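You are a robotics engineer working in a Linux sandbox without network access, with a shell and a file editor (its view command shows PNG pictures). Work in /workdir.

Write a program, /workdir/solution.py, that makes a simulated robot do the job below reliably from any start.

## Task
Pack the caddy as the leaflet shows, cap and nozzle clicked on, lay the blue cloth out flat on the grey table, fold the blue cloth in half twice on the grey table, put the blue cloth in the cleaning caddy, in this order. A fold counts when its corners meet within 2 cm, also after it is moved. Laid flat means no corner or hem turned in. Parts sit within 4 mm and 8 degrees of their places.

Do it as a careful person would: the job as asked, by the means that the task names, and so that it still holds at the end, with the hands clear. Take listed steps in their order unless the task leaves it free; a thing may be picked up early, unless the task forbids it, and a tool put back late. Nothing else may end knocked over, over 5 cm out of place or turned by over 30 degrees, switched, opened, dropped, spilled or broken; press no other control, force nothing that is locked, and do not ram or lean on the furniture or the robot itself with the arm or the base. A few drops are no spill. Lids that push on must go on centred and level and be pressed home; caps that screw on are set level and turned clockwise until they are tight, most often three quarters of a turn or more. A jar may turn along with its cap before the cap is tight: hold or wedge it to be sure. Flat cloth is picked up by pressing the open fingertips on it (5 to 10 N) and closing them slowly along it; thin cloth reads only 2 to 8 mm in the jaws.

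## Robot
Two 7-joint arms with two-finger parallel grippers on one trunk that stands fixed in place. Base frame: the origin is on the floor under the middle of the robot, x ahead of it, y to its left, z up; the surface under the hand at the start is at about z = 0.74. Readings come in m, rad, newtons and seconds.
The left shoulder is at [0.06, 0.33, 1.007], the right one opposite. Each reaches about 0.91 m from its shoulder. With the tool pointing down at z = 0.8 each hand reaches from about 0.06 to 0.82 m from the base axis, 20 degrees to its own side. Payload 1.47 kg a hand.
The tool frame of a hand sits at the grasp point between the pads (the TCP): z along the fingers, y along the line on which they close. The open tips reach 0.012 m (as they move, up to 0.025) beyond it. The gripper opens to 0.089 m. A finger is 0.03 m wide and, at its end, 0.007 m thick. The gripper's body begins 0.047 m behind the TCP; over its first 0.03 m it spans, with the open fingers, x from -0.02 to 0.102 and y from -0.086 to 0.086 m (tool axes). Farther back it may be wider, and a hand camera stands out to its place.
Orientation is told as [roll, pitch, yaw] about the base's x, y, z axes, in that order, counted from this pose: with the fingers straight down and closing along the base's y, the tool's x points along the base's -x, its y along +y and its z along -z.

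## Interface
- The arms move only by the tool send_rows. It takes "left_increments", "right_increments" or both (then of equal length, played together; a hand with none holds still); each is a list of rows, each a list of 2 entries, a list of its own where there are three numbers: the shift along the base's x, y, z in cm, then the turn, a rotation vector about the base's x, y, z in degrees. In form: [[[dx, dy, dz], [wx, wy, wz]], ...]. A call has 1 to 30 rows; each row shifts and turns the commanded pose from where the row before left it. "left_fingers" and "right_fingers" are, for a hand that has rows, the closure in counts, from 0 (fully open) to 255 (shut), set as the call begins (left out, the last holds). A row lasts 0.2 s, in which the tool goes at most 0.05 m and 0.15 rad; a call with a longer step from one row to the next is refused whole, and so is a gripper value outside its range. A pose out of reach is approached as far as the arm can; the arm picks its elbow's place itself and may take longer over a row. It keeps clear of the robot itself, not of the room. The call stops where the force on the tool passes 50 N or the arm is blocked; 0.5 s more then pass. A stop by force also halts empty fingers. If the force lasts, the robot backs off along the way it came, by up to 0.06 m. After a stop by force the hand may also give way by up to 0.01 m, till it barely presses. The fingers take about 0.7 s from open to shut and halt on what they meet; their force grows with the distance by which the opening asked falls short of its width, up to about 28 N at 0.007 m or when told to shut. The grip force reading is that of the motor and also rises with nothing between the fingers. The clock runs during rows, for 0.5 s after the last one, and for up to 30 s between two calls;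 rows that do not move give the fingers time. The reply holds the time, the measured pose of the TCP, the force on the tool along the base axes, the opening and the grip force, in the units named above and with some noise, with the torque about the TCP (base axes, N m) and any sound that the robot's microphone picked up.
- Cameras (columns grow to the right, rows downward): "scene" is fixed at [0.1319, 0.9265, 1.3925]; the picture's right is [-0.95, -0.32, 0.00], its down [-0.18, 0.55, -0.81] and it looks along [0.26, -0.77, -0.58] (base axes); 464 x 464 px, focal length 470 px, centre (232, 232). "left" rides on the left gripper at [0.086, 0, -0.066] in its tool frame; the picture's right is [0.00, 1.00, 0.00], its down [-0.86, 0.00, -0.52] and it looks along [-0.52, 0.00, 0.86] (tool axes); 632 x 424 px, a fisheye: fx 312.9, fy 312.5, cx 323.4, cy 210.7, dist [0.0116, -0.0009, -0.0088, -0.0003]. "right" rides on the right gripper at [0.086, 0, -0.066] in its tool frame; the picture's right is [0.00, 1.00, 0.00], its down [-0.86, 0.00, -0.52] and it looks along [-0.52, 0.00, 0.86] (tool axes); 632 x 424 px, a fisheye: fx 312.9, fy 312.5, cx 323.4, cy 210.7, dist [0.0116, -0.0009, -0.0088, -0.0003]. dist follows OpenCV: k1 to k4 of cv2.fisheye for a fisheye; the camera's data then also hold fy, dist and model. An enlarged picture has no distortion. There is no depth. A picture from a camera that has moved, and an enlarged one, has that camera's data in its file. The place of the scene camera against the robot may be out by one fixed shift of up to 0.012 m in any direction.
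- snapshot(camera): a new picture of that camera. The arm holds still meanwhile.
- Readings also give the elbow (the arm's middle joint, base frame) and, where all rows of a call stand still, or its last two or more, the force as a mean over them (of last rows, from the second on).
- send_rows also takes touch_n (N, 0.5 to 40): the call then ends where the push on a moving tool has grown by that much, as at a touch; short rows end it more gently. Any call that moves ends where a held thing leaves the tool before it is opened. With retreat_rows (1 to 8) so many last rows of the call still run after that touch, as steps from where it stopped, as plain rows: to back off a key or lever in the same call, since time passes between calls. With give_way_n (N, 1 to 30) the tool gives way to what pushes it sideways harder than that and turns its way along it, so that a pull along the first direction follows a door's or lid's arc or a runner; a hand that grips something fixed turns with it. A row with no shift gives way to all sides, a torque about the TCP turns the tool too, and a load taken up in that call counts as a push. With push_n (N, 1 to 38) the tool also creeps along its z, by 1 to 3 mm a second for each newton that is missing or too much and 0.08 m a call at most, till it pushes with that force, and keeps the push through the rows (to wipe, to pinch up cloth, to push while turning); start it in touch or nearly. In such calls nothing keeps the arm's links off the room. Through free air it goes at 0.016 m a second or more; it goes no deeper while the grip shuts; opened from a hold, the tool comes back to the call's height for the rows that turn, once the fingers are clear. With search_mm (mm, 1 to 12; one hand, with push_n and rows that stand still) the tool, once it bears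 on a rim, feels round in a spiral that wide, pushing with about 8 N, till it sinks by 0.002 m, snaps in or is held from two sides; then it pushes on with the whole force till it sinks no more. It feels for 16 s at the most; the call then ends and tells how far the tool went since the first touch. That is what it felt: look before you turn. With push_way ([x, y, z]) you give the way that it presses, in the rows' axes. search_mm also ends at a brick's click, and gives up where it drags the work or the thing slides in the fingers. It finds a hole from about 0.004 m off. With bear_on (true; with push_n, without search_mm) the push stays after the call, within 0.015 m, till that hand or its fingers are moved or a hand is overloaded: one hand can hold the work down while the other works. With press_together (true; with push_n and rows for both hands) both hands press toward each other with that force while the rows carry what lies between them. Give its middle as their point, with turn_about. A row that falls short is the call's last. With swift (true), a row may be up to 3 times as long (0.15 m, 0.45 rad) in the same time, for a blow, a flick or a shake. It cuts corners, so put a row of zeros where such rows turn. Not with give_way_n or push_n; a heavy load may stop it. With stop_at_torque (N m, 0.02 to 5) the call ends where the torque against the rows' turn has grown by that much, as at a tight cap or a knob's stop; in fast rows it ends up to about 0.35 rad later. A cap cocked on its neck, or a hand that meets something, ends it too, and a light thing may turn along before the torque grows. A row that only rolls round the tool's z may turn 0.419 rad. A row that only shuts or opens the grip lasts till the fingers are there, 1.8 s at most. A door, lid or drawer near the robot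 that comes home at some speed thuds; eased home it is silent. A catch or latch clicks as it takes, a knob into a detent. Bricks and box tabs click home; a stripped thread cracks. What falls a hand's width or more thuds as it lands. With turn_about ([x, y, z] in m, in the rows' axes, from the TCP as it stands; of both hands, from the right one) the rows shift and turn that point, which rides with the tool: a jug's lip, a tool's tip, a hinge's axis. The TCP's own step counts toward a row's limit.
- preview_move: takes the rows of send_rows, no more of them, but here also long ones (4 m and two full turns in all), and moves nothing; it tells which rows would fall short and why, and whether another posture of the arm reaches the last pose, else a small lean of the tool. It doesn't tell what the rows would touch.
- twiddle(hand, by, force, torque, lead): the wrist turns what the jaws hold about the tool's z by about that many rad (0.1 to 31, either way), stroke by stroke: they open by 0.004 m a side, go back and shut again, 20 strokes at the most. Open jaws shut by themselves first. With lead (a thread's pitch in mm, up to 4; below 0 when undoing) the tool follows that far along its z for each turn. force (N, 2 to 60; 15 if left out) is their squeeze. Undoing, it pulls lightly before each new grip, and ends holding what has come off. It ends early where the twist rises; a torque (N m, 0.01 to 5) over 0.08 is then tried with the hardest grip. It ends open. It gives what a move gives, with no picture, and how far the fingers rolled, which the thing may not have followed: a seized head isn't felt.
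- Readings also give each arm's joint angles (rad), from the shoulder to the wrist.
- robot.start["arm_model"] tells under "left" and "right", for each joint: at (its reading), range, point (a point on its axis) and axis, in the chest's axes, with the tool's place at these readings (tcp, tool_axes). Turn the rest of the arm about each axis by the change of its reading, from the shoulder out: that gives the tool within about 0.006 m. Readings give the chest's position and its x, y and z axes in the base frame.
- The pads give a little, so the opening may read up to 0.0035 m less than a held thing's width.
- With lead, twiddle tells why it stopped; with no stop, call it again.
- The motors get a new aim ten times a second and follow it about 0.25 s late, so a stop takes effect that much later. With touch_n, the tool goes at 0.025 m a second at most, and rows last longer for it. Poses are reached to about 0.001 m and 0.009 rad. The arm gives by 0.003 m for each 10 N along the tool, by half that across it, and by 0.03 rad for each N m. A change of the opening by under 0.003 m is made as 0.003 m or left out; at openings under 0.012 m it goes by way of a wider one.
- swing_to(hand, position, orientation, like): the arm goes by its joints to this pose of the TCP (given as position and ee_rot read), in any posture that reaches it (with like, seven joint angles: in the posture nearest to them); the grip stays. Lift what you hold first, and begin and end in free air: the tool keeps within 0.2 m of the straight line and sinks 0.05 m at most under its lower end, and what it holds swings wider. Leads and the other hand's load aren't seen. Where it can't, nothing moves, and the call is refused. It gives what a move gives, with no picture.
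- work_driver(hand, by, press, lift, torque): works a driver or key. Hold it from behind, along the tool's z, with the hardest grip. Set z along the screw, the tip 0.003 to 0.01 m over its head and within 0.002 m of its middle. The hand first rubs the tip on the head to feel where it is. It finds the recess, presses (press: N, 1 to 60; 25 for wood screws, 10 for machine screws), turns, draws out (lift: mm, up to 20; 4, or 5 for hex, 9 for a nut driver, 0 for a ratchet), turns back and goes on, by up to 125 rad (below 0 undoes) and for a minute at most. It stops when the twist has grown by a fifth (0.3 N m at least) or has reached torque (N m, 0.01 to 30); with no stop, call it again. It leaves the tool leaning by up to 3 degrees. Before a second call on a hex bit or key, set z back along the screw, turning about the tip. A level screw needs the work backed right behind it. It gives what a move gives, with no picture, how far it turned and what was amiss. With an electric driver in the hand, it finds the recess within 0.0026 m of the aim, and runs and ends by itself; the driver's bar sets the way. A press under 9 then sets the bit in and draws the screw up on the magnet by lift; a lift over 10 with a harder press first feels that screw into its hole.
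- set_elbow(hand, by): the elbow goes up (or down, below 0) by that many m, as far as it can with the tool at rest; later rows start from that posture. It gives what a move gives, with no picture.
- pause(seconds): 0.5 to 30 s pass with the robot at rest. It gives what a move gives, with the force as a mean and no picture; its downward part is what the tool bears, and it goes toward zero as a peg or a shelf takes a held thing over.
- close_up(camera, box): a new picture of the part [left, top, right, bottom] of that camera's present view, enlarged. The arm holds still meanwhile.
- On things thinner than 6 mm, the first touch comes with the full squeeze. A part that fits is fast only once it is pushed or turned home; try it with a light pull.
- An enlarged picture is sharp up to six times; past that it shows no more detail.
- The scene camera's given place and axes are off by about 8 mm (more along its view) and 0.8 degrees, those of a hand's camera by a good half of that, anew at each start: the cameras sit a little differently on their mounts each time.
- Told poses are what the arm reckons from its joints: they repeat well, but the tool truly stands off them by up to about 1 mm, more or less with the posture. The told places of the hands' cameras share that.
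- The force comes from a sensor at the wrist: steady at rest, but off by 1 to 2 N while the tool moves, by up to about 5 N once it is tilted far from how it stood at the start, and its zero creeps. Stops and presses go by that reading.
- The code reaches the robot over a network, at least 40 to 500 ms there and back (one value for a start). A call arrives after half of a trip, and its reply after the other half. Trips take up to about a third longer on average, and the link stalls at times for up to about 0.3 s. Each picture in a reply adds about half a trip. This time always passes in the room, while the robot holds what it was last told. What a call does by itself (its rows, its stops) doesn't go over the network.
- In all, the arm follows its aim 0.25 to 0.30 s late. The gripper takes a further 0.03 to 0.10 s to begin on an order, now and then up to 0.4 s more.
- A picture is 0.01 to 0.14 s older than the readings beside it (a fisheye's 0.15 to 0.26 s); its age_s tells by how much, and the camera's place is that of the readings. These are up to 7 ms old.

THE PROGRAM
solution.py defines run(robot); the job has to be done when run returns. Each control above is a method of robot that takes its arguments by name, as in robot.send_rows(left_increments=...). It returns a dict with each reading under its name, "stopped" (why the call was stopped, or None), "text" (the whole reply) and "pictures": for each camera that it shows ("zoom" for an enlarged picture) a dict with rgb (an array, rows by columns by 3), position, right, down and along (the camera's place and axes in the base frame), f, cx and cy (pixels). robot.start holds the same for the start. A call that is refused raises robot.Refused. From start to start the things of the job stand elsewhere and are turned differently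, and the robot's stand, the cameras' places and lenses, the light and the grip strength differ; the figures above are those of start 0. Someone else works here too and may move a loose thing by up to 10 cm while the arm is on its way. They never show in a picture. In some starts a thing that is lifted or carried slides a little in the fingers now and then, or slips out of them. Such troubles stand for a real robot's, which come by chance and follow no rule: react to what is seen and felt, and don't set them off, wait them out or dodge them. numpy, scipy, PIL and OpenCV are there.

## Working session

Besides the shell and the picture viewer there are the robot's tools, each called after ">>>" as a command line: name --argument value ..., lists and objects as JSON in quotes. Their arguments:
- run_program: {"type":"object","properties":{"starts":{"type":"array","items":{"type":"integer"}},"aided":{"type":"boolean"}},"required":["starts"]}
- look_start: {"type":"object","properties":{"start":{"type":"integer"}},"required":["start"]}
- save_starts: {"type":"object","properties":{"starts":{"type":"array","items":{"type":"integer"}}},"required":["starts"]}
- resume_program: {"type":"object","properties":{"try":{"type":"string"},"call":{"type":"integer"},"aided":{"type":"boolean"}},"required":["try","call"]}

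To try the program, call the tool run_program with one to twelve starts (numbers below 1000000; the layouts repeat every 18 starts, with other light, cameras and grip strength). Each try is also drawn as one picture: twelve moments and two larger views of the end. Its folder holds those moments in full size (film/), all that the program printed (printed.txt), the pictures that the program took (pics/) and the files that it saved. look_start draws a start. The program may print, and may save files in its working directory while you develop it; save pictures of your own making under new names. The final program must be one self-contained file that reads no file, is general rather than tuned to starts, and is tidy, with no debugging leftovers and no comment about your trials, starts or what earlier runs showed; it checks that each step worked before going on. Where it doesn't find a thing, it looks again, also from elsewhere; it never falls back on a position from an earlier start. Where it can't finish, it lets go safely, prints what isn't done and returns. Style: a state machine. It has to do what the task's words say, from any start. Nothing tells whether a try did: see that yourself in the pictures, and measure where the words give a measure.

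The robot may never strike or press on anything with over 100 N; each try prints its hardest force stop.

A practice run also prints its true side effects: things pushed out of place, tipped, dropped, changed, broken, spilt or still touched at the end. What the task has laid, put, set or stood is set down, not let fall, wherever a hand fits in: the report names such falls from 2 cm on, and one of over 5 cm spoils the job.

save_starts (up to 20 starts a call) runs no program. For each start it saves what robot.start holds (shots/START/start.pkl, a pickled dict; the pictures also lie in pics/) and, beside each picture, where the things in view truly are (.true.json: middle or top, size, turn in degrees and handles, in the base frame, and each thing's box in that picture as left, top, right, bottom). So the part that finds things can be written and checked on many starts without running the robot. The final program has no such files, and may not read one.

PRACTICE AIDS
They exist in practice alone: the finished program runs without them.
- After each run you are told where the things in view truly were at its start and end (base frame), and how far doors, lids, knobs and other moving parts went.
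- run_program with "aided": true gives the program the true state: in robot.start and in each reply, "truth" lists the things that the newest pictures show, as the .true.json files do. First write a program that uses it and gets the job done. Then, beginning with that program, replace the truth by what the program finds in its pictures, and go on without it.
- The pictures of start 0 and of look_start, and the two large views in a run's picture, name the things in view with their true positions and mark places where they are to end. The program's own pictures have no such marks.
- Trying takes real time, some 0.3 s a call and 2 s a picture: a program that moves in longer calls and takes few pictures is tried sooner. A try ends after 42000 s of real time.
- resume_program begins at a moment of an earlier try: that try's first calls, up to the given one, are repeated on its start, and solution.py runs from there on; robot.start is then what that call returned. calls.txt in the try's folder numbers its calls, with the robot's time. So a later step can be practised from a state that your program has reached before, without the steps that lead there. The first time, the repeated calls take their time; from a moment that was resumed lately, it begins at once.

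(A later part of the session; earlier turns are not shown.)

```bash
cd /workdir && cat src/g_pack.py
```

```text
# ---------------------------------------------------------------- moving about

class GiveUp(Exception):
    """The job can't be finished; the message says why."""


def overhead(x, y, z=1.16, lean=31):
    """The pose that has the hand's camera over that point; at the usual lean it looks straight down."""
    R = tool_axes(0.0, np.radians(lean))
    return np.array([x, y, z]) - R @ [0.086, 0, -0.066], R


def is_low(R):
    """Whether a hand turned like that sees what is before it at a grazing angle."""
    return R[2, 2] > -0.62 or R[2, 0] < -0.3


LOAD_HEADROOM = 0.045
PARKED = {hand: (np.array([0.25, 0.64 * side, 1.02]), tool_axes(0.6 * side)) for hand, side in SIDE.items()}
LOOKOUTS = [(0.42, 0.33), (0.58, 0.2), (0.34, 0.0), (0.42, -0.4), (0.58, -0.15), (0.34, 0.47), (0.52, 0.5),
            (0.5, -0.58)]


class Worker:
    """What every stage of the job needs: safe travel, looking round, and a count of attempts."""

    def __init__(self, robot):
        self.body = Body(robot)
        self.cameras = Cameras(self.body)
        self.room = Room([arm.shoulder for arm in self.body.arms.values()])
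        self.attempts = Counter()

    def attempt(self, what, limit):
        self.attempts[what] += 1
        if self.attempts[what] > limit:
            raise GiveUp(f"could not {what}")
        return self.attempts[what]

    def route(self, hand, p, R, obstacles, load):
        """Poses from here to there, raised wherever the hand would pass too close over something; a load gets more
        room, since it may swing down between the pads."""
        way = [self.body.pose(hand)] + self.body.way_round(hand, p, R, 12)
        places, turns = (np.array(column) for column in zip(*way))
        points = np.concatenate(hand_shape(0.03, max(self.body.gap(hand), 0.03) if load is not None else FULL_GAP))
        points, headroom = (points, 0.02) if load is None else (np.r_[points, load], LOAD_HEADROOM)
        lifts = np.maximum(headroom - obstacles.clearance(places, turns, points, 0.02), 0)
        lifts = np.max([np.roll(np.pad(lifts, 1), by) for by in (-1, 0, 1)], axis=0)[1:-1]
        return list(zip(places + lifts[:, None] * UP, turns)) + [(p, R)]

    def change_posture(self, hand, p, R):
        """Lifts the hand well clear and swings the arm into its usual posture on the way to a pose."""
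        def aloft(p, R):
            places = np.linspace(at_height(p, 1.02), [0.42, 0.25 * SIDE[hand], 1.02], 6)
            arm = self.body.arms[hand]
            return places[np.minimum(arm.slack(arm.postures(places, np.array([R] * 6))), 0.25).argmax()], R

        here, turned = self.body.pose(hand)
        if here[2] < 1.0:
            rising = [(at_height(here, max(here[2], 0.93)), None), aloft(here, turned)]
            self.body.follow(self.body.through({hand: rising}))
        self.body.swing(hand, *aloft(p, R))

    def path_to(self, hand, p, R, obstacles, load):
        path = self.body.rows_along(hand, self.route(hand, p, R, obstacles, load)) + [(p, R)] * 2
        if self.body.keeps_posture(hand, path):
            return path
        self.change_posture(hand, p, R)
        return self.body.rows_along(hand, self.route(hand, p, R, obstacles, load)) + [(p, R)] * 2

    def travel(self, goals, load=None, but=(), gaps=None):
        """Takes hands to poses clear of everything known, and tells whether they got there."""
        away = {hand: goal for hand, goal in goals.items() if not self.body.is_at(hand, *goal)}
        gaps = gaps or {}
        paths = {hand: [goals[hand]] * 2 for hand, gap in gaps.items() if abs(self.body.gap(hand) - gap) > 0.003}
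        if away:
            obstacles = Obstacles(self.room.heights(but))
            paths |= {hand: self.path_to(hand, *goal, obstacles, load) for hand, goal in away.items()}
        if paths and self.body.follow(paths, {hand: gap for hand, gap in gaps.items() if hand in paths})["stopped"]:
            return False
        for hand, goal in goals.items():
            if not self.body.is_at(hand, *goal, 0.005) and self.body.is_at(hand, *goal, 0.03):
                self.body.move(hand, *goal)
        return all(self.body.is_at(hand, *goal, 0.005) for hand, goal in goals.items())

    def park(self, hand):
        if not self.body.is_at(hand, *PARKED[hand], 0.03):
            self.travel({hand: PARKED[hand]}, gaps={hand: FULL_GAP})

    def look_down_on(self, x, y):
        hand = "left" if y >= 0 else "right"
        if SIDE[hand] * self.body.at(other(hand))[1] > -0.3 or abs(y) < 0.1:
            self.park(other(hand))
        self.travel({hand: overhead(x, y)}, gaps={hand: FULL_GAP})
        return self.cameras.look(hand)

    def see_slab(self, slab, view):
        """Finds the caddy or the board anew in a wide view; what is packed in the caddy moves with it."""
        rough = spot_slab(slab, view, self.room)
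        laid = fit_slab(rough, view, self.room.hides(view))
        if rough.score > 0.45 and laid.score > 0.55:
            self.room.lay(laid)
        return rough.score > 0.45 and laid.score > 0.55

    def confirm_slab(self, slab, view, hidden):
        """Tells whether a view shows the caddy or the board about where it was, and notes its exact place."""
        laid = fit_slab(self.room.slabs[slab], view, self.room.hides(view) | hidden)
        if laid.score > 0.55:
            self.room.lay(laid)
        return laid.score > 0.55

    def push_board(self, side, costs, distance):
        """Pushes against one of the board's long sides with the shut fingers of the left hand, at the best of those
        places along it."""
        board, arm, ways = self.room.slabs[BOARD], self.body.arms["left"], list(product(costs, (1, -1)))
        p = np.array([at_height(board.place([side * 0.064, along, 0]), TABLE + 0.032) for along, _ in ways])
        R = np.array([tool_axes(board.yaw + flip * np.pi / 2) for _, flip in ways])
        clear = Obstacles(self.room.heights()).clearance(p, R, np.concatenate(hand_shape(0, 0)), 0.0025) > 0
        best = np.argmax(np.minimum(arm.slack(arm.postures(p, R)), 0.3) + clear - [costs[along] for along, _ in ways])
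        p, R, push = p[best], R[best], -side * heading(board.yaw)
        self.park("right")
        if not self.travel({"left": (p + 0.035 * UP, R)}, gaps={"left": 0}):
            return
        if not self.body.move("left", p, R, step=0.005, touch_n=4)["stopped"]:
            self.body.move("left", p + distance * push, R, step=0.005, touch_n=15)
        self.body.follow(self.body.through({"left": [(p, R), (p + 0.06 * UP, R)]}))

    def see_parts(self, view):
        """Notes where the loose parts are, and gives all their sightings. A standing brush hardly shows from above,
        so the board's hole counts as a sighting of it, to be checked from close by like any other."""
        found = [matches[0] for matches in sightings(set(PARTS) - self.room.packed, view, self.room)]
        if BOARD in self.room.slabs and BRUSH not in self.room.packed:
            in_hole = at_height(self.room.slabs[BOARD].centre, HOLE_FLOOR + BRUSH.length / 2)
            found.append(Placed(BRUSH, in_hole, UP, 0.48))
        for placed in sorted(found, key=lambda placed: merit(placed) - self.room.doubt(placed)):
            if merit(placed) - self.room.doubt(placed) > 0.3:
                self.room.parts[placed.part] = placed
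        return found


# ---------------------------------------------------------------- packing the caddy

class Packer(Worker):
    """The states that take the five parts to their places, in the leaflet's order."""

    def __init__(self, robot):
        super().__init__(robot)
        self.part = self.trip = self.held = None
        self.failed, self.false_leads, self.clicked = [], [], False

    def look_round(self):
        """Learns how the cameras sit and finds the caddy, the board, the parts and the cloth."""
        self.travel({hand: overhead(0.57, 0.22 * side) for hand, side in SIDE.items()}, gaps=BOTH_OPEN)
        far = {hand: self.cameras.calibrate(hand)[0] for hand in HANDS}
        self.travel({"left": overhead(*LOOKOUTS[0]), "right": overhead(*LOOKOUTS[3])})
        near = {hand: self.cameras.look(hand) for hand in HANDS}
        for slab, hand in ((CADDY, "right"), (BOARD, "left")):
            any(self.see_slab(slab, view) for view in (near[hand], far[hand], far[other(hand)]))
        for view in (*near.values(), *far.values()):
            self.room.see_cloth(view)
        self.see_parts(far["left"])
        self.see_parts(near["left"])
        return self.next_part if CADDY in self.room.slabs else self.find_caddy

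    def find_caddy(self):
        x, y = LOOKOUTS[(2 + self.attempt("find the caddy", 6)) % len(LOOKOUTS)]
        return self.next_part if self.see_slab(CADDY, self.look_down_on(x, y)) else self.find_caddy

    def next_part(self):
        part = next((part for part in PARTS if part not in self.room.packed), None)
        if part is not self.part:
            self.part, self.failed, self.false_leads = part, [], []
        if part is None:
            return self.after_packing
        return self.reach_for_part if part is SPRAY and part in self.room.parts else self.find_part

    def find_part(self):
        """Looks from above, first near where the part was last seen and then from elsewhere."""
        last = self.room.parts.get(self.part)
        near = np.array(LOOKOUTS[0]) if last is None else last.centre[:2]
        self.attempt(f"find the {self.part.name}", 8)

        def promise(placed):
            misled = sum(np.linalg.norm((placed.centre - lead)[:2]) < 0.02 for lead in self.false_leads)
            return merit(placed) - 0.2 * misled

        for x, y in sorted(LOOKOUTS, key=lambda lookout: np.linalg.norm(lookout - near)):
            view = self.look_down_on(x, y)
            self.see_slab(BOARD if y > 0 else CADDY, view)
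            self.room.see_cloth(view)
            leads = [placed for placed in self.see_parts(view) if placed.part is self.part and promise(placed) > 0.33]
            if leads:
                self.room.parts[self.part] = max(
                    leads, key=lambda placed: promise(placed) - min(np.linalg.norm(placed.centre[:2] - near), 0.3))
                return self.reach_for_part
        self.false_leads = []
        return self.find_part

    def see_seated(self, view):
        """The part at its place in the caddy, if that is what the picture shows."""
        self.confirm_slab(CADDY, view, seat_of(self.part, self.room).cover(view))
        seen = fit_outline(seat_of(self.part, self.room), view, np.eye(3) / 0.003, np.eye(3)[:2] / 0.02,
                           floor=CADDY_TOP + 0.003)
        return seen if seen.score > 0.4 and self.is_seated(seen) else None

    def see_part(self, hand, expected):
        """The exact place of the part, looked for where it should be and then in the whole view."""
        def promise(place):
            placed, rough_score = place
            return placed.score + 1.5 * rough_score - 2.5 * min(np.linalg.norm(placed.centre - expected.centre), 0.1)

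        for points in (expected.rings(), None):
            view = self.cameras.look(hand, points, 0.025)
            if np.linalg.norm(expected.centre - seat_of(self.part, self.room).centre) < 0.045:
                seen = self.see_seated(view)
                if seen is not None:
                    return seen
            rivals = {self.part, CAP} if self.part is SPRAY else {self.part}
            leads = [m for m in sightings(rivals, view, self.room, expected.centre) if m[0].part is self.part]
            leads = leads[:3] + [by_edges(expected, view)] * (points is not None)
            places = [(pin_down(matches, view, self.room), matches[0].score) for matches in leads if matches]
            best, _ = max(places, key=promise, default=(replace(expected, score=0.0), 0))
            if self.part is BRUSH:
                best = self.see_brush_askew(best, expected, view) or best
            if best.score > self.part.fair_fit:
                self.see_surroundings(view, best)
                return best if points is not None else replace(best, score=0.0)
        return None

    def see_brush_askew(self, best, expected, view):
        """The brush as it leans in the board's or the caddy's hole, unless the best fit has it upright in there."""
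        for slab, own in ((BOARD, np.zeros(3)), (CADDY, [*HOLES[BRUSH][:2], 0])):
            laid = self.room.slabs.get(slab)
            near = laid is not None and np.linalg.norm((laid.place(own) - expected.centre)[:2]) < 0.04
            if near and self.confirm_slab(slab, view, best.cover(view)):
                hole = self.room.slabs[slab].place(own)
                if best.score > BRUSH.fair_fit and best.tilt < 0.1 and np.linalg.norm((best.centre - hole)[:2]) < 0.005:
                    return None
                askew = askew_in(hole, BRUSH, view)
                return askew if askew.score > best.score - 0.03 and askew.tilt > 0.1 else None
        return None

    def see_surroundings(self, view, seen):
        """Sets right what a close view of a part shows of the board and of the other loose parts."""
        if BOARD in self.room.slabs:
            self.confirm_slab(BOARD, view, seen.cover(view))
        for part in set(self.room.parts) - self.room.packed - {seen.part}:
            if ruled_out(self.room.parts[part], view, seen):
                del self.room.parts[part]

    def plan(self):
        patience = 1 - min(self.attempts[f"move the {self.part.name} on"], 3) / 3
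        return Planner(self.body, self.room, self.part, self.failed).plan(self.room.parts[self.part], patience)

    def reach_for_part(self):
        """Brings a hand before the part and has a close look; goes on when the plan still holds after it."""
        self.attempt(f"reach the {self.part.name}", 16)
        expected, trip = self.room.parts[self.part], self.plan()
        if trip is None:
            hand = "left" if expected.centre[1] > 0 else "right"
            goal = self.viewpoint(hand, expected.centre)
        else:
            hand, goal = trip.hand, (stand_off(trip.pick.p, trip.pick.R), trip.pick.R)
        self.park(other(hand))
        if not self.travel({hand: goal}, gaps={hand: FULL_GAP}) and trip is not None:
            self.failed.append((hand, trip.pick.p, trip.pick.R))
            return self.reach_for_part
        seen = self.see_part(hand, expected)
        if seen is None:
            self.false_leads.append(expected.centre)
            self.failed += [(hand, trip.pick.p, trip.pick.R)] if trip else []
            return self.find_part
        self.room.parts[self.part] = seen
        if self.is_seated(seen):
            return self.note_packed
        self.trip = self.plan()
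        if self.trip is None:
            return self.make_room if seen.score else self.reach_for_part
        pick = self.trip.pick
        is_before = self.trip.hand == hand and self.body.is_at(hand, stand_off(pick.p, pick.R), pick.R, 0.035)
        ready = seen.score and is_before
        return self.grasp_part if ready else self.reach_for_part

    def viewpoint(self, hand, point):
        """An easy pose from which the hand's camera has that point near the middle of its picture."""
        arm = self.body.arms[hand]
        R = np.array([tool_axes(azimuth, lean) for azimuth in np.arange(12) * np.pi / 6 for lean in (0.15, 0.5)])
        p = at_height(point, max(point[2], TABLE + 0.03)) - 0.12 * R[..., 2]
        q = arm.postures(p, R)
        effort = np.nan_to_num(np.abs(q - self.body.joints(hand)).sum(1))
        best = np.argmax(np.minimum(arm.slack(q), 0.4) - 0.02 * effort)
        return p[best], R[best]

    def make_room(self):
        """Pushes the board a little away from a part that lies too close to it for a finger."""
        placed, board = self.room.parts[self.part], self.room.slabs.get(BOARD)
        self.attempt(f"get at the {self.part.name}", 3)
        beside = board is not None and (np.abs(board.own(placed.centre)[:2]) < BOARD.outline[2, :2] + 0.05).all()
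        if not beside or placed.centre[2] - placed.part.rise(placed.axis) > TABLE + 0.006:
            return self.find_part
        x, y, _ = board.own(placed.centre)
        places = [y + way * (placed.part.length / 2 + apart) for way, apart in product((-1, 1), (0.025, 0.05))]
        self.push_board(np.sign(x), {along: abs(along - y) + 5 * along ** 2 for along in places}, 0.034)
        return self.find_part

    def is_seated(self, placed):
        seat = seat_of(placed.part, self.room)
        return np.linalg.norm(placed.centre - seat.centre) < 0.005 and angle(placed.axis, seat.axis) < 0.12

    def holds_part(self):
        width = self.trip.grip.width(self.part)
        return 0.7 * width < self.body.gap(self.trip.hand) < width + 0.003

    def grasp_part(self):
        hand, pick, placed = self.trip.hand, self.trip.pick, self.room.parts[self.part]
        self.attempt(f"pick up the {self.part.name}", 9)
        before = pick.p - 0.03 * pick.R[:, 2]
        self.body.follow(self.body.through({hand: [(stand_off(pick.p, pick.R), pick.R), (before, None)]}, 0.015),
                         {hand: pick.opening})
        self.body.move(hand, pick.p, pick.R, step=0.005, touch_n=4)
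        if self.body.is_at(hand, pick.p, pick.R, 0.0025):
            self.body.still([hand], 1, {hand: 0})
            if self.holds_part():
                p, R = self.body.pose(hand)
                self.held = Placed(self.part, (placed.centre - p) @ R * [1, 0, 1], unit(placed.axis @ R * [1, 0, 1]))
                return self.carry_part
        self.failed.append((hand, pick.p, pick.R))
        self.let_go(hand, pick.opening)
        return self.reach_for_part

    def let_go(self, hand, opening):
        p, R = self.body.pose(hand)
        self.body.still([hand], 1, {hand: opening})
        self.body.follow(self.body.through({hand: [(p - 0.03 * R[:, 2], R), (stand_off(p, R, 0.01), R)]}, 0.015))

    def in_hand(self):
        p, R = self.body.pose(self.trip.hand)
        return Placed(self.part, p + R @ self.held.centre, R @ self.held.axis)

    def pose_for(self, target, R):
        """The tool pose, turned as little as may be from R, that has the held part at the target."""
        axis = R @ self.held.axis
        R = turn(unit(np.cross(axis, target.axis)) * angle(axis, target.axis)) @ R
        return target.centre - R @ self.held.centre, R

    def carry_to(self, p, R):
        return self.travel({self.trip.hand: (p, R)}, self.held.rings(8).reshape(-1, 3), but=(self.part,))

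    def carry_part(self):
        """Takes the part before its seat or over its stopover; a low hand first has a look at the seat from above."""
        trip, hand = self.trip, self.trip.hand
        self.attempt(f"carry the {self.part.name}", 14)
        if trip.final and is_low(trip.place.R):
            camera_side = azimuth_of(np.cross(UP, trip.place.R[:, 1]))
            R = np.array([tool_axes(camera_side, lean) for lean in (0.35, 0.1, -0.15, -0.35)])
            mouth, arm = trip.target.at(ENTRY[self.part]), self.body.arms[hand]
            p = mouth - R @ [0.05, 0, 0.12]
            steepest = np.minimum(arm.slack(arm.postures(p, R)), 0.08).argmax()
            arrived = self.carry_to(p[steepest], R[steepest])
            if arrived and self.holds_part() and not self.see_seat(self.cameras.look(hand, mouth, 0.075)):
                return self.find_seat
        target = seat_of(self.part, self.room) if trip.final else trip.target
        p, R = self.pose_for(target, trip.place.R)
        goal = stand_off(p, R, ENTRY[self.part] + 0.02) if trip.final else p + LOAD_HEADROOM * UP
        arrived = self.holds_part() and self.carry_to(goal, R)
        if not self.holds_part():
            return self.part_dropped
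        if not arrived:
            self.failed.append((hand, trip.place.p, trip.place.R))
            return self.replan_carry(well_held=not self.body.has_bumped(hand))
        return self.aim_part if trip.final else self.set_part_down

    def replan_carry(self, well_held=True):
        """Finds another end for the trip; a part that is badly held or won't go in is put down, to be taken afresh."""
        to_seat = well_held and self.attempts[f"seat the {self.part.name}"] % 3 != 2 and self.base_is_packed()
        trip = Planner(self.body, self.room, self.part, self.failed).onward(self.trip, to_seat)
        if trip is None:
            raise GiveUp(f"found nowhere to put the {self.part.name}")
        self.trip = trip
        return self.carry_part

    def base_is_packed(self):
        return self.part not in BASES or BASES[self.part][0] in self.room.packed

    def part_dropped(self):
        below = at_height(self.in_hand().centre, TABLE + self.part.radius)
        self.room.parts[self.part] = Placed(self.part, below, heading(0))
        self.false_leads, self.held = [], None
        return self.find_part

    def feel_down(self, hand, p, R):
        """Lowers the hand towards a pose till it meets something, and tells how far above the pose that was."""
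        self.body.move(hand, p - 0.002 * UP, R, step=0.003, touch_n=3)
        return self.body.at(hand)[2] - p[2]

    def press(self, hand, force, rows, **options):
        """Bears down with that force, and notes the click of a part that goes home."""
        reply = self.body.still([hand], rows, push_n=force, push_way=[0, 0, -1], **options)
        self.clicked |= any(sound in reply["text"] for sound in ("snap", "click"))

    def set_part_down(self):
        hand, target = self.trip.hand, self.trip.target
        self.attempts[f"move the {self.part.name} on"] += 1
        p, R = self.pose_for(target, self.trip.place.R)
        landed = self.body.move(hand, p + 0.012 * UP, R, step=0.005, touch_n=7)["stopped"]
        if not landed and self.feel_down(hand, p, R) < -0.0015:
            self.press(hand, 2, 2)
        self.release()
        return self.reach_for_part if self.base_is_packed() else self.next_part

    def release(self):
        self.room.parts[self.part], self.held = self.in_hand(), None
        self.let_go(self.trip.hand, self.trip.place.opening)

    def see_held(self, view):
        """Finds how the part sits in the fingers by now: it can only have slid and turned along the pads."""
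        (p, R), expected = view.tool, self.in_hand()
        turns = np.array([R[:, 1] / 0.002, np.cross(expected.axis, R[:, 1]) / 0.015])
        seen = fit_outline(expected, view, R.T / [[0.0015], [0.0002], [0.0015]], turns)
        if seen.score > 0.45:
            self.held = Placed(self.part, (seen.centre - p) @ R, seen.axis @ R)
        return seen

    def see_seat(self, view):
        """Finds the caddy, or the bottle that takes the part, where it was expected."""
        in_place = self.confirm_slab(CADDY, view, self.in_hand().cover(view))
        if self.part not in BASES:
            return in_place
        base = fit_outline(self.room.parts[BASES[self.part][0]], view, UP[None] / 0.0005, np.eye(3)[:2] / 0.01,
                           floor=CADDY_TOP + 0.003, hidden=self.in_hand().cover(view))
        if base.score > 0.5:
            self.room.parts[base.part] = base
        return base.score > 0.5 or in_place and shows_shoulder(base, view)

    def aim_part(self):
        """Looks at the part in the hand and at its seat, which may have been moved meanwhile."""
        hand, seat = self.trip.hand, seat_of(self.part, self.room)
        view = self.cameras.look(hand, np.concatenate([seat.rings(), self.in_hand().rings()]), 0.035)
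        if self.see_held(view).score < 0.3 and self.part is CAP and wrong_way_round(self.in_hand(), view):
            return self.replan_carry(well_held=False)
        return self.seat_part if is_low(view.tool[1]) or self.see_seat(view) else self.find_seat

    def find_seat(self):
        """Looks for the caddy from high up; a bottle that has left it is no longer counted as packed."""
        hand = self.trip.hand
        self.attempt(f"see where the {self.part.name} goes", 6)
        self.carry_to(*overhead(*self.room.slabs[CADDY].centre[:2], 1.2))
        view = self.cameras.look(hand)
        base = BASES[self.part][0] if self.part in BASES else None
        if self.see_slab(CADDY, view) and base and not shows_shoulder(self.room.parts[base], view):
            self.room.packed.discard(base)
        return self.replan_carry if self.holds_part() else self.part_dropped

    def seat_part(self):
        """Feels the part into its place, searching round where it lands on the rim, and presses a push fit home."""
        hand, seat, entry = self.trip.hand, seat_of(self.part, self.room), ENTRY[self.part]
        tries, pushed_on = self.attempt(f"seat the {self.part.name}", 7), self.part in BASES
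        p, R = self.pose_for(seat, self.trip.place.R)
        above = p + (entry + 0.004) * UP
        self.body.follow(self.body.through({hand: [(above + 0.008 * UP, R), (above, None), (above, None)]}, 0.02))
        if not self.holds_part():
            return self.part_dropped

        def on_rim():
            return not self.clicked and self.body.at(hand)[2] - p[2] > 0.7 * entry

        self.clicked = False
        met = self.feel_down(hand, p, R) > -0.0012 or not pushed_on
        if met and self.part is NOZZLE:
            self.push_home(hand)
        if met and (on_rim() or self.part is NOZZLE and not self.clicked):
            self.press(hand, 36 if pushed_on else 8, 3, search_mm=5)
        if met and pushed_on:
            self.push_home(hand)
        elif met and self.body.at(hand)[2] - p[2] > 0.0015:
            self.press(hand, 5, 2)
        if not met or on_rim():
            self.body.move(hand, above + 0.015 * UP, R, step=0.01)
            self.failed += [(hand, self.trip.place.p, self.trip.place.R)] * (tries > 1)
            return self.find_seat
        self.release()
        return self.check_seat

    def push_home(self, hand):
        """Pushes hard unless the part has clicked already, and takes the load off again."""
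        if not self.clicked:
            self.press(hand, 37, 6)
        if self.body.force(hand)[2] > 5:
            self.press(hand, 2, 2)

    def check_seat(self):
        """Looks whether the part is in its place; for a push fit it is the click that counts."""
        hand, seat = self.trip.hand, seat_of(self.part, self.room)
        self.body.still([hand], 1, {hand: FULL_GAP})
        seen = self.see_seated(self.cameras.look(hand, seat.rings(), 0.04))
        if seen is None and self.part not in BASES:
            return self.reach_for_part
        self.room.parts[self.part] = seen or seat_of(self.part, self.room)
        return self.note_packed

    def note_packed(self):
        if self.part in BASES and not self.clicked:
            return self.press_home
        self.room.packed.add(self.part)
        self.clicked = False
        return self.next_part

    def press_home(self):
        """Sets a part that hasn't clicked yet upright between the pads, from two sides, and presses on its top."""
        hand, seat, arm = "right", seat_of(self.part, self.room), self.body.arms["right"]
        self.attempt(f"click the {self.part.name} on", 4)
        R = np.array([tool_axes(azimuth) for azimuth in np.arange(12) * np.pi / 6])
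        width = 2 * self.part.radius
        p = seat.at(0.006) + tip_length(width) * UP
        slack = arm.slack(arm.postures(np.array([p] * 12), R))
        best = np.argmax(np.min([np.roll(slack, by) for by in range(4)], axis=0))
        self.park("left")
        self.body.move(hand, self.body.at(hand) + 0.02 * UP)
        if not self.travel({hand: (p + 0.06 * UP, R[best])}, gaps={hand: FULL_GAP}):
            return self.reach_for_part
        for turned, last in ((R[best], False), (R[best - 3], True)):
            self.body.move(hand, p + 0.06 * UP, turned)
            if not self.body.move(hand, p + 0.004 * UP, turned, step=0.005, touch_n=4)["stopped"]:
                self.body.still([hand], 1, {hand: 0})
            is_there = abs(self.body.gap(hand) - width) < 0.004
            if is_there and last:
                self.press(hand, 18, 3)
                self.press(hand, 2, 2)
            self.let_go(hand, FULL_GAP)
            if not is_there:
                return self.find_base
        p = seat.at(self.part.length) + tip_length(0) * UP + 0.0035 * turned[:, 1] * (self.part is NOZZLE)
        self.body.move(hand, p + 0.025 * UP, gap=0, step=0.002)
        if self.feel_down(hand, p - 0.003 * UP, turned) > 0:
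            self.push_home(hand)
            self.clicked |= abs(self.body.at(hand)[2] - p[2]) < 0.0015
        self.body.move(hand, p + 0.04 * UP, turned, step=0.02)
        self.trip = replace(self.trip, hand=hand)
        return self.check_seat

    def find_base(self):
        """The fingers didn't find the part on its bottle: either the caddy has been moved, or the part has come off."""
        before = seat_of(self.part, self.room).centre
        self.see_slab(CADDY, self.look_down_on(*before[:2]))
        moved = np.linalg.norm(seat_of(self.part, self.room).centre - before) > 0.005
        return self.press_home if moved else self.find_part
```

```bash
cd /workdir && cp -r src src_056 && cat exp/c1.py | head -80 && cat exp/full.py && grep -n -i "nozzle" runs/055_start113/log.txt | head -40
```

```text
def ti(v): return np.round(1000*np.asarray(v)).astype(int)
def CT():
    t=truth('blue cloth'); return (np.array(t['own_corners']),t) if t else (None,None)
def cloth_line():
    C,t=CT()
    if C is None: return ''
    d=lambda i,j:np.linalg.norm(C[i]-C[j]); sp=max(d(i,j) for i in range(4) for j in range(4))
    s='open %.2f top %d '%(t['lies_open'],1000*(t['top_z']-.74))
    if sp<.1: m=at_height(C.mean(0),C[:,2].min()); return s+'SPREAD xy %d 3d %d %s at %s'%(1000*max(np.linalg.norm((p-q)[:2]) for p in C for q in C),1000*sp,ti(C-m).tolist(),ti(m))
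    for a,b,c,e in((0,3,1,2),(0,1,3,2)):
        if d(a,b)+d(c,e)<.15: return s+'MISS %d %d %s %s'%(1000*d(a,b),1000*d(c,e),ti(C[b]-C[a]),ti(C[e]-C[c]))
    return s+'C %s'%ti(C-[0,0,.74]).tolist()
def cerr(c):
    C,t=CT()
    if c is None: return 'None'
    if C is None: return '?'
    e=np.linalg.norm((C-c.point)[:,:2],axis=1); return ('C%d%s'%(e.argmin(),ti(c.point-C[e.argmin()])[:2]) if e.min()<.025 else '--')+' s%.2f'%c.score
def _quad(s,q,*a): say('      quad',None if q is None else 'len %s dents %s tips %s %s'%(ti(q.lengths),ti(q.dents),ti(np.linalg.norm(q.tips-q.points,axis=1)),[cerr(Corner(p,0,0))[:-6] for p in q.points]),'#%d'%_N[0])
wrap(Folder,'look_at_folded',_quad)
wrap(Folder,'holds_cloth',lambda s,r,hs:say('      holds',[(h[0],round(1000*s.body.gap(h),1),round(float(s.body.at(h)[2]),4)) for h in hs]))
wrap(ClothPlanner,'strip_place',lambda s,r,*a:say('      strip',r.middle-.087*r.out,'turn %d'%np.degrees(azimuth_of(-r.out))))
wrap(ClothPlanner,'stowing',lambda s,r,*a:say('      stow way %d own %s cam %d ease %.2f'%(np.degrees(azimuth_of(r[1])),np.sign(s.room.slabs[CADDY].own(s.room.slabs[CADDY].centre+r[1]))[:2],np.degrees(azimuth_of(r[0][0][1][:,0])),s.ease([{'right':r[0]}],.04)[0])))
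CLOTHLIM=[4,260]
def drive2(job,state,stop=None):
    try:
        while state and state.__name__!=stop:
            b=job.body; n=state.__name__
            if n=='after_packing': job.t0=b.reading['time_s']
            if hasattr(job,'t0'):
                say('#%d t=%.0f real=%.0f %s'%(_N[0],b.reading['time_s'],time.time()-_T0,n.upper()),'gaps %.1f %.1f apart %d'%(1000*b.gap('left'),1000*b.gap('right'),1000*np.linalg.norm(b.at('left')-b.at('right'))),cloth_line())
                if b.reading['time_s']-job.t0>CLOTHLIM[1] or job.attempts['find two corners of the cloth']>CLOTHLIM[0]: raise GiveUp('dev limit')
            else:
                h=job.trip.hand if job.trip else 'left'
                say('#%d t=%.1f real=%.0f %s %s | %s %s gap %.1f'%(_N[0],b.reading['time_s'],time.time()-_T0,n.upper(),getattr(job.part,'name',''),h[0],b.at(h),1000*b.gap(h)))
                if b.reading['time_s']>LIMIT[0] or sum(job.attempts.values())>LIMIT[1] or any(v>LIMIT[2] for k,v in job.attempts.items() if k.startswith('find')):
                    say('GIVEUP dev limit',dict(job.attempts)); print('RIGID LIMIT',job.part.name)
                    if job.held is not None: raise GiveUp('holding')
                    state=job.after_packing; continue
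            try: state=state()
            except GiveUp as e:
                if hasattr(job,'t0'): raise
                say('GIVEUP',e); print('GIVEUP',e); state=job.after_packing
    except GiveUp as e: say('GIVEUP',e); print('GIVEUP',e)
    finally: pickle.dump(_VIEWS,open('views.pkl','wb'))
    print(len(job.room.packed),'packed',job.steps_done,'done t=%.0f'%job.body.reading['time_s'],cloth_line()[:60])
class ClothOnly(Folder):
    def next_part(self): return self.after_packing
wrap(Outline,'square_corner',lambda s,r,*a:say('      square',cerr(r),'blunt %d'%(1000*s.distance_to(r.point)) if r else '',cloth_line()[14:],'#%d'%_N[0]))
wrap(Worker,'confirm_slab',lambda s,r,sl,*a:hasattr(s,'t0') and say('      confirm',r,'%.2f'%s.room.slabs[sl].score,s.room.slabs[sl].centre,(truth('cleaning caddy') or {}).get('centre')))
def rep(j,tag): say('      REP',tag,'gap %.1f z %.3f'%(1000*j.body.gap('right'),j.body.at('right')[2]),cloth_line())
wrap(Folder,'see_pinch',lambda s,r,h,*a:say('      pinch',h,cerr(r),'#%d'%_N[0]))
def _ch(s,r,pl,o):
    al=sorted([*s.whole_hems(o),*s.part_hems(o)],key=lambda h:-h[0])
    say('      choose',r.__name__,[(h[0],cerr(p),'' if p.at_corner else 'P') for h,p in s.pinches.items()],*(['out %d'%np.degrees(azimuth_of(s.hem.out)),ti(s.hem.middle)[:2]] if s.hem else []),'#%d'%_N[0],'top',*['%.2f/%d %s %s;'%(m,w,cerr(p['left'])[:2],cerr(p['right'])[:2]) for m,w,p,_ in al[:3]])
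wrap(Folder,'choose_hem',_ch)
wrap(Folder,'see_overhang',lambda s,r,e:say('      overhang',None if r is None else ti(r)[:2],'expected',ti(e)[:2],'tip',ti(s.body.at('right')-under_edge(.194,0,.7205)[0]),'C',ti(CT()[0]).tolist() if CT()[0] is not None else '','#%d'%_N[0]))
CLOTHLIM[:]=[5,340]
def experiment(robot):
    j=Folder(robot); drive2(j,j.look_round)
6:      parts nozzle s0.61 [0.5231 0.4132 0.7459] t100.0 ERR[318.1 106.2  -0.1] T100 | spray s0.73 [0.56   0.2541 0.7583] t90.0 ERR[-1.   0.1  0.3] T90 | brush s0.48 [0.3895 0.3496 0.802 ] t0.0 ERR[-3.5  0.6  0. ] T0 | blower s0.85 [0.5331 0.4658 0.766 ] t82.6 ERR[ 0.1  1.8 -0. ] T83
7:      parts nozzle s0.49 [0.5324 0.4105 0.7459] t100.0 ERR[327.4 103.5  -0.1] T100 | spray s0.78 [0.5568 0.2567 0.7583] t90.0 ERR[-4.2  2.7  0.3] T90 | brush s0.48 [0.3895 0.3496 0.802 ] t0.0 ERR[-3.5  0.6  0. ] T0 | blower s0.86 [0.5317 0.4642 0.766 ] t82.6 ERR[-1.3  0.2 -0. ] T83 | cap s0.87 [0.3303 0.3834 0.755 ] t180.0 ERR[ -5.7   4.4 -18. ] T0
27:      parts nozzle s0.44 [0.527  0.4106 0.7459] t100.0 ERR[322.  103.6  -0.1] T100 | brush s0.48 [0.3897 0.3497 0.802 ] t0.0 ERR[-3.3  0.7  0. ] T0 | blower s0.86 [0.532  0.4644 0.766 ] t82.6 ERR[-1.   0.4 -0. ] T83 | cap s0.87 [0.3294 0.3837 0.755 ] t0.0 ERR[ -6.6   4.7 -18. ] T0
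46:      parts nozzle s0.47 [0.3565 0.3921 0.7459] t100.0 ERR[151.5  85.1  -0.1] T100 | blower s0.87 [0.5305 0.4645 0.766 ] t82.6 ERR[-2.5  0.5 -0. ] T83 | cap s0.85 [0.3261 0.3752 0.755 ] t0.0 ERR[ -9.9  -3.8 -18. ] T0
65:      parts nozzle s0.46 [0.353  0.3938 0.7459] t100.0 ERR[148.   86.8  -0.1] T100 | cap s0.90 [0.335  0.3768 0.755 ] t0.0 ERR[ -1.   -2.2 -18. ] T0
89:#78 t=179.3 real=284 FIND_PART nozzle | l [ 0.3255 -0.2398  0.9143] gap 88.8
91:      parts nozzle s0.34 [0.2068 0.3205 0.7629] t0.0 ERR[ 1.8 13.5 16.9] T100
92:#80 t=185.8 real=291 REACH_FOR_PART nozzle | l [0.3003 0.47   1.0581] gap 88.8
94:      see nozzle s0.95 [0.2051 0.3077 0.7459] t100.0 ERR[ 0.1  0.7 -0.1] T100
96:#82 t=193.7 real=300 REACH_FOR_PART nozzle | l [0.236  0.3703 0.8757] gap 88.8
98:      see nozzle s0.79 [0.2044 0.307  0.7459] t100.0 ERR[-0.6 -0.  -0.1] T100
100:#84 t=197.9 real=307 GRASP_PART nozzle | l [0.2234 0.3599 0.8057] gap 88.8
101:#87 t=204.3 real=314 CARRY_PART nozzle | l [0.2054 0.3086 0.7688] gap 14.8
103:#91 t=215.2 real=339 AIM_PART nozzle | l [ 0.4786 -0.1477  0.9244] gap 14.8
104:      held nominal nozzle s1.00 [ 0.4671 -0.1675  0.9264] t0.4 ERR[ 0.1  0.5 -1.6] T1 | fit nozzle s0.11 [ 0.4671 -0.1675  0.9271] t0.5 ERR[ 0.1  0.5 -0.9] T1 d_tool [-0.5  0.  -0.5] dang 0.0
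105:#92 t=215.2 real=341 SEAT_PART nozzle | l [ 0.4786 -0.1477  0.9244] gap 14.8
114:#101 t=246.6 real=428 CHECK_SEAT nozzle | l [ 0.4704 -0.1451  0.8938] gap 34.0
115:      seated True nozzle s0.44 [ 0.445  -0.2066  0.8531] t0.7 ERR[ 2.   4.4 -3.9] T21 off [0.9 0.5 2.2]
116:#103 t=248.0 real=431 NOTE_PACKED nozzle | l [ 0.4704 -0.1453  0.8937] gap 88.8
117:#103 t=248.0 real=431 PRESS_HOME nozzle | l [ 0.4704 -0.1453  0.8937] gap 88.8
125:#123 t=294.9 real=493 CHECK_SEAT nozzle | r [ 0.4449 -0.2095  0.9336] gap 0.0
126:      seated True nozzle s0.41 [ 0.4481 -0.2042  0.8502] t0.4 ERR[ 0.1 -0.2 -2.8] T3 off [ 1.8  0.1 -0.7]
127:#125 t=296.6 real=496 NOTE_PACKED nozzle | r [ 0.445  -0.2093  0.9337] gap 88.8
128:#125 t=296.6 real=496 NEXT_PART nozzle | r [ 0.445  -0.2093  0.9337] gap 88.8
```

```bash
cd /workdir && time python3 t/sl.py | tail -30
```

```text
0 | [ 0.46 -0.04] room 33: 0.23(-16) -0.19(15) 0.30(15) | [ 0.47  -0.025] room 37: 0.30(-15) -0.50(15) 0.30(15)
2 | [0.46 0.04] room 36: 0.22(-16) -0.03(15) 0.26(15) | [0.49 0.03] room 33: 0.30(-16) 0.07(15) 0.16(15)
3 | [ 0.46 -0.02] room 36: 0.22(-15) 0.30(15) -0.07(15) | [ 0.46 -0.03] room 35: 0.22(-16) 0.06(15) 0.29(15)
4 | [0.46  0.115] room 36: 0.13(-16) 0.17(15) -0.04(15) | [0.46  0.105] room 35: 0.23(-15) 0.30(15) -0.50(15)
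6 | [0.46 0.  ] room 36: 0.27(-16) 0.13(15) 0.24(15) | [0.47 0.  ] room 36: 0.30(-16) 0.10(15) 0.24(15)
8 | [0.47  0.025] room 12: 0.30(-15) 0.29(15) 0.02(15) | [0.48  0.025] room 12: 0.30(-15) 0.27(15) 0.00(15)
11 | [0.46 0.  ] room 56: 0.27(-16) 0.13(15) 0.24(15) | [0.47 0.  ] room 40: 0.30(-16) 0.10(15) 0.24(15)
12 | [0.46 0.  ] room 53: 0.27(-16) 0.13(15) 0.24(15) | [0.47 0.  ] room 40: 0.30(-16) 0.10(15) 0.24(15)
14 | [0.46  0.095] room 37: 0.15(-16) 0.17(15) 0.03(15) | [0.48  0.095] room 37: 0.21(-16) 0.10(15) -0.01(15)
15 | [ 0.46  -0.015] room 35: 0.24(-16) 0.10(15) 0.26(15) | [0.47 0.  ] room 35: 0.29(-15) 0.26(15) 0.07(15)
16 | [0.46 0.  ] room 56: 0.27(-16) 0.13(15) 0.24(15) | [0.47 0.  ] room 40: 0.30(-16) 0.10(15) 0.24(15)
17 | [0.46 0.  ] room 44: 0.27(-16) 0.13(15) 0.24(15) | [0.47 0.  ] room 40: 0.30(-16) 0.10(15) 0.24(15)
1 | [0.46  0.085] room 37: 0.16(-16) 0.17(15) 0.06(15) | [0.48  0.085] room 38: 0.22(-16) 0.10(15) 0.03(15)
5 | [0.46  0.075] room 38: 0.17(-16) 0.17(15) 0.10(15) | [0.48  0.075] room 38: 0.24(-16) 0.10(15) 0.06(15)
7 | [0.46 0.  ] room 56: 0.27(-16) 0.13(15) 0.24(15) | [0.47 0.  ] room 40: 0.30(-16) 0.10(15) 0.24(15)
9 | [0.46 0.  ] room 56: 0.27(-16) 0.13(15) 0.24(15) | [0.47 0.  ] room 40: 0.30(-16) 0.10(15) 0.24(15)
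10 | [0.46 0.  ] room 56: 0.27(-16) 0.13(15) 0.24(15) | [0.47 0.  ] room 40: 0.30(-16) 0.10(15) 0.24(15)
13 | [0.45  0.035] room 29: 0.20(-16) 0.01(15) 0.27(15) | [0.46  0.035] room 29: 0.23(-16) -0.03(15) 0.27(15)
real	0m58.901s
user	0m58.908s
sys	0m0.184s
```

```bash
cd /workdir && for s in 101 112 113 114 115 116 117 118 119 120 121 122; do echo "== $s"; awk '/SEAT_PART nozzle/{f=1} f{print} /CHECK_SEAT nozzle|FIND_SEAT nozzle|PART_DROPPED/{f=0}' runs/055_start$s/log.txt | cut -c1-200 | head -14; done
```

```text
== 101
#172 t=433.6 real=678 SEAT_PART nozzle | r [ 0.5955 -0.3109  0.8753] gap 12.8
   #174 send_rows STOP stopped in row 2 (right hand): the force on the tool changed by as much as was asked; the commanded pose now l
      down 14.2 F [ 0.1 -0.9  0.2]
      press 37 {} z 0.8635 F [-0.4  8.  31.4] gap 13.1 False [0.578, -0.388, 0.856]
      press 2 {} z 0.8646 F [1.7 3.8 8.1] gap 13.1 False [0.577, -0.389, 0.857]
   #177 send_rows TEXT the right tool went since the first touch: [-0.004, -0.0029, 0.0002]
      press 36 {'search_mm': 5} z 0.8648 F [3.  1.4 6.4] gap 13.1 False [0.573, -0.392, 0.857]
      press 37 {} z 0.8630 F [ 0.8  6.9 38. ] gap 13.1 False [0.575, -0.392, 0.856]
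      press 2 {} z 0.8638 F [3.5 2.5 9.4] gap 13.1 False [0.574, -0.392, 0.856]
#181 t=463.5 real=746 CHECK_SEAT nozzle | r [ 0.5904 -0.3115  0.857 ] gap 34.0
== 112
#133 t=340.2 real=514 SEAT_PART nozzle | r [ 0.3211 -0.2859  0.9263] gap 14.8
   #135 send_rows STOP stopped in row 4 (right hand): the force on the tool changed by as much as was asked; the commanded pose now l
      down 10.0 F [ 1.2 -2.2  0.6]
   #136 send_rows TEXT heard: snap
      press 37 {} z 0.8455 F [-1.8 -2.1 21. ] gap 14.8 True [0.304, -0.351, 0.851]
      press 2 {} z 0.8456 F [ 1.4 -2.3  4.7] gap 14.8 True [0.303, -0.351, 0.851]
#139 t=352.8 real=543 CHECK_SEAT nozzle | r [ 0.3198 -0.285   0.899 ] gap 34.0
== 113
#92 t=215.2 real=341 SEAT_PART nozzle | l [ 0.4786 -0.1477  0.9244] gap 14.8
   #94 send_rows STOP stopped in row 4 (left hand): the force on the tool changed by as much as was asked; the commanded pose now li
      down 11.2 F [-0.4  1.6  1.9]
      press 37 {} z 0.8501 F [-5.3  5.1 29.9] gap 14.8 False [0.44, -0.221, 0.852]
      press 2 {} z 0.8506 F [-0.8 -0.8  9.4] gap 14.8 False [0.438, -0.219, 0.852]
   #97 send_rows TEXT the left tool went since the first touch: [-0.0043, 0.0023, 0.0014]
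      press 36 {'search_mm': 5} z 0.8522 F [ 2.5 -0.2 10.4] gap 14.8 False [0.434, -0.216, 0.854]
      press 37 {} z 0.8487 F [-0.7  6.1 35.2] gap 14.8 False [0.439, -0.218, 0.851]
      press 2 {} z 0.8497 F [ 1.7  0.  12.7] gap 14.8 False [0.435, -0.217, 0.852]
#101 t=246.6 real=428 CHECK_SEAT nozzle | l [ 0.4704 -0.1451  0.8938] gap 34.0
== 114
#154 t=363.2 real=534 SEAT_PART nozzle | r [ 0.4303 -0.6384  0.9271] gap 14.7
   #156 send_rows STOP stopped in row 3 (right hand): the force on the tool changed by as much as was asked; the commanded pose now l
      down 11.3 F [ 0.5 -0.7  0.5]
      press 37 {} z 0.8496 F [-0.9 -1.7 28.8] gap 14.7 False [0.416, -0.583, 0.855]
      press 2 {} z 0.8503 F [ 0.8 -3.8  4.3] gap 14.7 False [0.415, -0.581, 0.856]
   #159 send_rows TEXT the right tool went since the first touch: [-0.0011, 0.0046, -0.0004]
      press 36 {'search_mm': 5} z 0.8497 F [ 0.  -2.5  7.8] gap 14.7 False [0.414, -0.576, 0.856]
      press 37 {} z 0.8422 F [-2.2 -0.1 28.9] gap 14.3 False [0.415, -0.576, 0.852]
      press 2 {} z 0.8429 F [ 0.1 -2.1  5. ] gap 14.3 False [0.414, -0.575, 0.852]
#163 t=393.2 real=622 CHECK_SEAT nozzle | r [ 0.4292 -0.6317  0.8956] gap 34.3
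== 115
#106 t=258.7 real=414 SEAT_PART nozzle | r [ 0.4211 -0.2934  0.9248] gap 14.4
   #108 send_rows STOP stopped in row 3 (right hand): the force on the tool changed by as much as was asked; the commanded pose now l
      down 12.3 F [-0.3  0.4 -0.2]
   #109 send_rows TEXT heard: snap
      press 37 {} z 0.8470 F [-5.3 -0.3 25.9] gap 14.4 True [0.423, -0.361, 0.852]
      press 2 {} z 0.8484 F [-0.9  0.7  5.7] gap 14.4 True [0.423, -0.362, 0.853]
      press 2 {} z 0.8489 F [-0.6  0.1  1.3] gap 14.4 True [0.422, -0.363, 0.853]
#113 t=268.6 real=438 CHECK_SEAT nozzle | r [ 0.4221 -0.2943  0.9045] gap 34.8
== 116
#128 t=316.7 real=462 SEAT_PART nozzle | r [ 0.4815 -0.5634  0.9257] gap 14.3
   #130 send_rows STOP stopped in row 3 (right hand): the force on the tool changed by as much as was asked; the commanded pose now l
      down 10.0 F [ 1.  -0.4 -0.5]
   #131 send_rows TEXT heard: snap
      press 37 {} z 0.8447 F [-1.7  0.8 22.9] gap 14.3 True [0.449, -0.504, 0.851]
      press 2 {} z 0.8444 F [ 2.7 -0.1  2.5] gap 14.3 True [0.448, -0.503, 0.851]
#134 t=326.6 real=483 CHECK_SEAT nozzle | r [ 0.4813 -0.5633  0.8987] gap 34.8
== 117
#94 t=204.8 real=302 SEAT_PART nozzle | l [ 0.4243 -0.2531  0.925 ] gap 14.9
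   #96 send_rows STOP stopped in row 4 (left hand): the force on the tool changed by as much as was asked; the commanded pose now li
      down 12.0 F [-0.1 -0.3  0.5]
      press 37 {} z 0.8512 F [-4.3  3.2 27.2] gap 14.9 False [0.388, -0.323, 0.853]
      press 2 {} z 0.8516 F [-1.  -2.7  9.8] gap 14.9 False [0.387, -0.322, 0.853]
   #99 send_rows TEXT the left tool went since the first touch: [0.0021, 0.0042, 0.0029]
      press 36 {'search_mm': 5} z 0.8545 F [-1.5 -2.3 10. ] gap 14.9 False [0.39, -0.317, 0.856]
      press 37 {} z 0.8495 F [-4.2  0.8 31.8] gap 14.9 False [0.39, -0.322, 0.852]
      press 2 {} z 0.8508 F [-1.4 -4.  14.5] gap 14.9 False [0.389, -0.319, 0.853]
#103 t=235.8 real=395 CHECK_SEAT nozzle | l [ 0.4286 -0.2458  0.8914] gap 34.3
== 118
#150 t=332.1 real=509 SEAT_PART nozzle | r [ 0.5188 -0.3059  0.925 ] gap 14.3
   #152 send_rows STOP stopped in row 4 (right hand): the force on the tool changed by as much as was asked; the commanded pose now l
      down 11.5 F [-0.5  0.4  0.4]
   #153 send_rows TEXT heard: snap
      press 37 {} z 0.8447 F [-3.9  0.2 22.1] gap 14.3 True [0.52, -0.376, 0.851]
      press 2 {} z 0.8449 F [-0.7  0.3  5.2] gap 14.3 True [0.518, -0.377, 0.851]
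      press 2 {} z 0.8452 F [-0.5 -0.1  3. ] gap 14.3 True [0.518, -0.378, 0.851]
#157 t=342.1 real=531 CHECK_SEAT nozzle | r [ 0.5179 -0.3067  0.9015] gap 34.8
== 119
#133 t=309.7 real=458 SEAT_PART nozzle | r [ 0.596  -0.4635  0.9246] gap 14.5
   #135 send_rows STOP stopped in row 4 (right hand): the force on the tool changed by as much as was asked; the commanded pose now l
      down 9.9 F [-0.8 -0.2 -0.6]
   #136 send_rows TEXT heard: snap
      press 37 {} z 0.8455 F [-4.9  0.3 24.4] gap 14.5 True [0.581, -0.398, 0.851]
      press 2 {} z 0.8453 F [-1.2 -0.3  5.4] gap 14.5 True [0.58, -0.397, 0.851]
      press 2 {} z 0.8464 F [-0.2 -0.1  2.8] gap 14.5 True [0.58, -0.397, 0.851]
#140 t=321.0 real=483 CHECK_SEAT nozzle | r [ 0.5966 -0.4632  0.9016] gap 34.7
== 120
#133 t=327.6 real=477 SEAT_PART nozzle | r [ 0.4365 -0.2202  0.9245] gap 14.4
   #135 send_rows STOP stopped in row 3 (right hand): the force on the tool changed by as much as was asked; the commanded pose now l
      down 11.5 F [ 0.4 -0.8  0.4]
   #136 send_rows TEXT heard: snap
      press 37 {} z 0.8472 F [-4.3 -1.3 24.6] gap 14.4 True [0.419, -0.285, 0.853]
      press 2 {} z 0.8469 F [0.3 0.8 2.6] gap 14.4 True [0.418, -0.286, 0.853]
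#139 t=338.8 real=499 CHECK_SEAT nozzle | r [ 0.4354 -0.2208  0.9033] gap 34.3
== 121
#115 t=260.0 real=385 SEAT_PART nozzle | r [ 0.3561 -0.2804  0.9252] gap 14.4
   #117 send_rows STOP stopped in row 3 (right hand): the force on the tool changed by as much as was asked; the commanded pose now l
      down 11.5 F [0.2 0.2 0.7]
      press 37 {} z 0.8495 F [ 0.5  2.1 24.2] gap 14.4 False [0.315, -0.323, 0.856]
      press 2 {} z 0.8501 F [2.1 1.5 7.1] gap 14.4 False [0.314, -0.324, 0.856]
   #120 send_rows TEXT the right tool went since the first touch: [-0.0048, 0.0017, 0.0002]
      press 36 {'search_mm': 5} z 0.8504 F [ 2.3 -3.2  9.3] gap 14.4 False [0.309, -0.323, 0.857]
      press 37 {} z 0.8426 F [ 2.3 -3.9 28.8] gap 14.0 False [0.311, -0.322, 0.855]
      press 2 {} z 0.8435 F [ 2.8 -1.5  6.2] gap 14.0 False [0.309, -0.322, 0.855]
#124 t=289.1 real=464 CHECK_SEAT nozzle | r [ 0.3507 -0.2752  0.897 ] gap 33.9
== 122
#116 t=295.6 real=434 SEAT_PART nozzle | l [ 0.3324 -0.2025  0.8745] gap 13.1
   #118 send_rows STOP stopped in row 3 (left hand): the force on the tool changed by as much as was asked; the commanded pose now li
      down 14.2 F [-2.5 -2.6  0.9]
      press 37 {} z 0.8618 F [-3.7 -1.8 31.6] gap 13.4 False [0.308, -0.299, 0.855]
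      press 2 {} z 0.8630 F [-2.4 -6.5 11.3] gap 13.4 False [0.307, -0.295, 0.856]
   #121 send_rows TEXT the left tool went since the first touch: [0.0023, 0.0047, 0.0009]
      press 36 {'search_mm': 5} z 0.8640 F [-4.7 -5.3  8.4] gap 13.4 False [0.31, -0.29, 0.857]
      press 37 {} z 0.8614 F [-6.9 -0.6 35.8] gap 13.4 False [0.31, -0.296, 0.856]
      press 2 {} z 0.8627 F [-4.1 -6.3 13.2] gap 13.4 False [0.31, -0.292, 0.857]
#125 t=327.4 real=502 CHECK_SEAT nozzle | l [ 0.3368 -0.2     0.8485] gap 33.9
```

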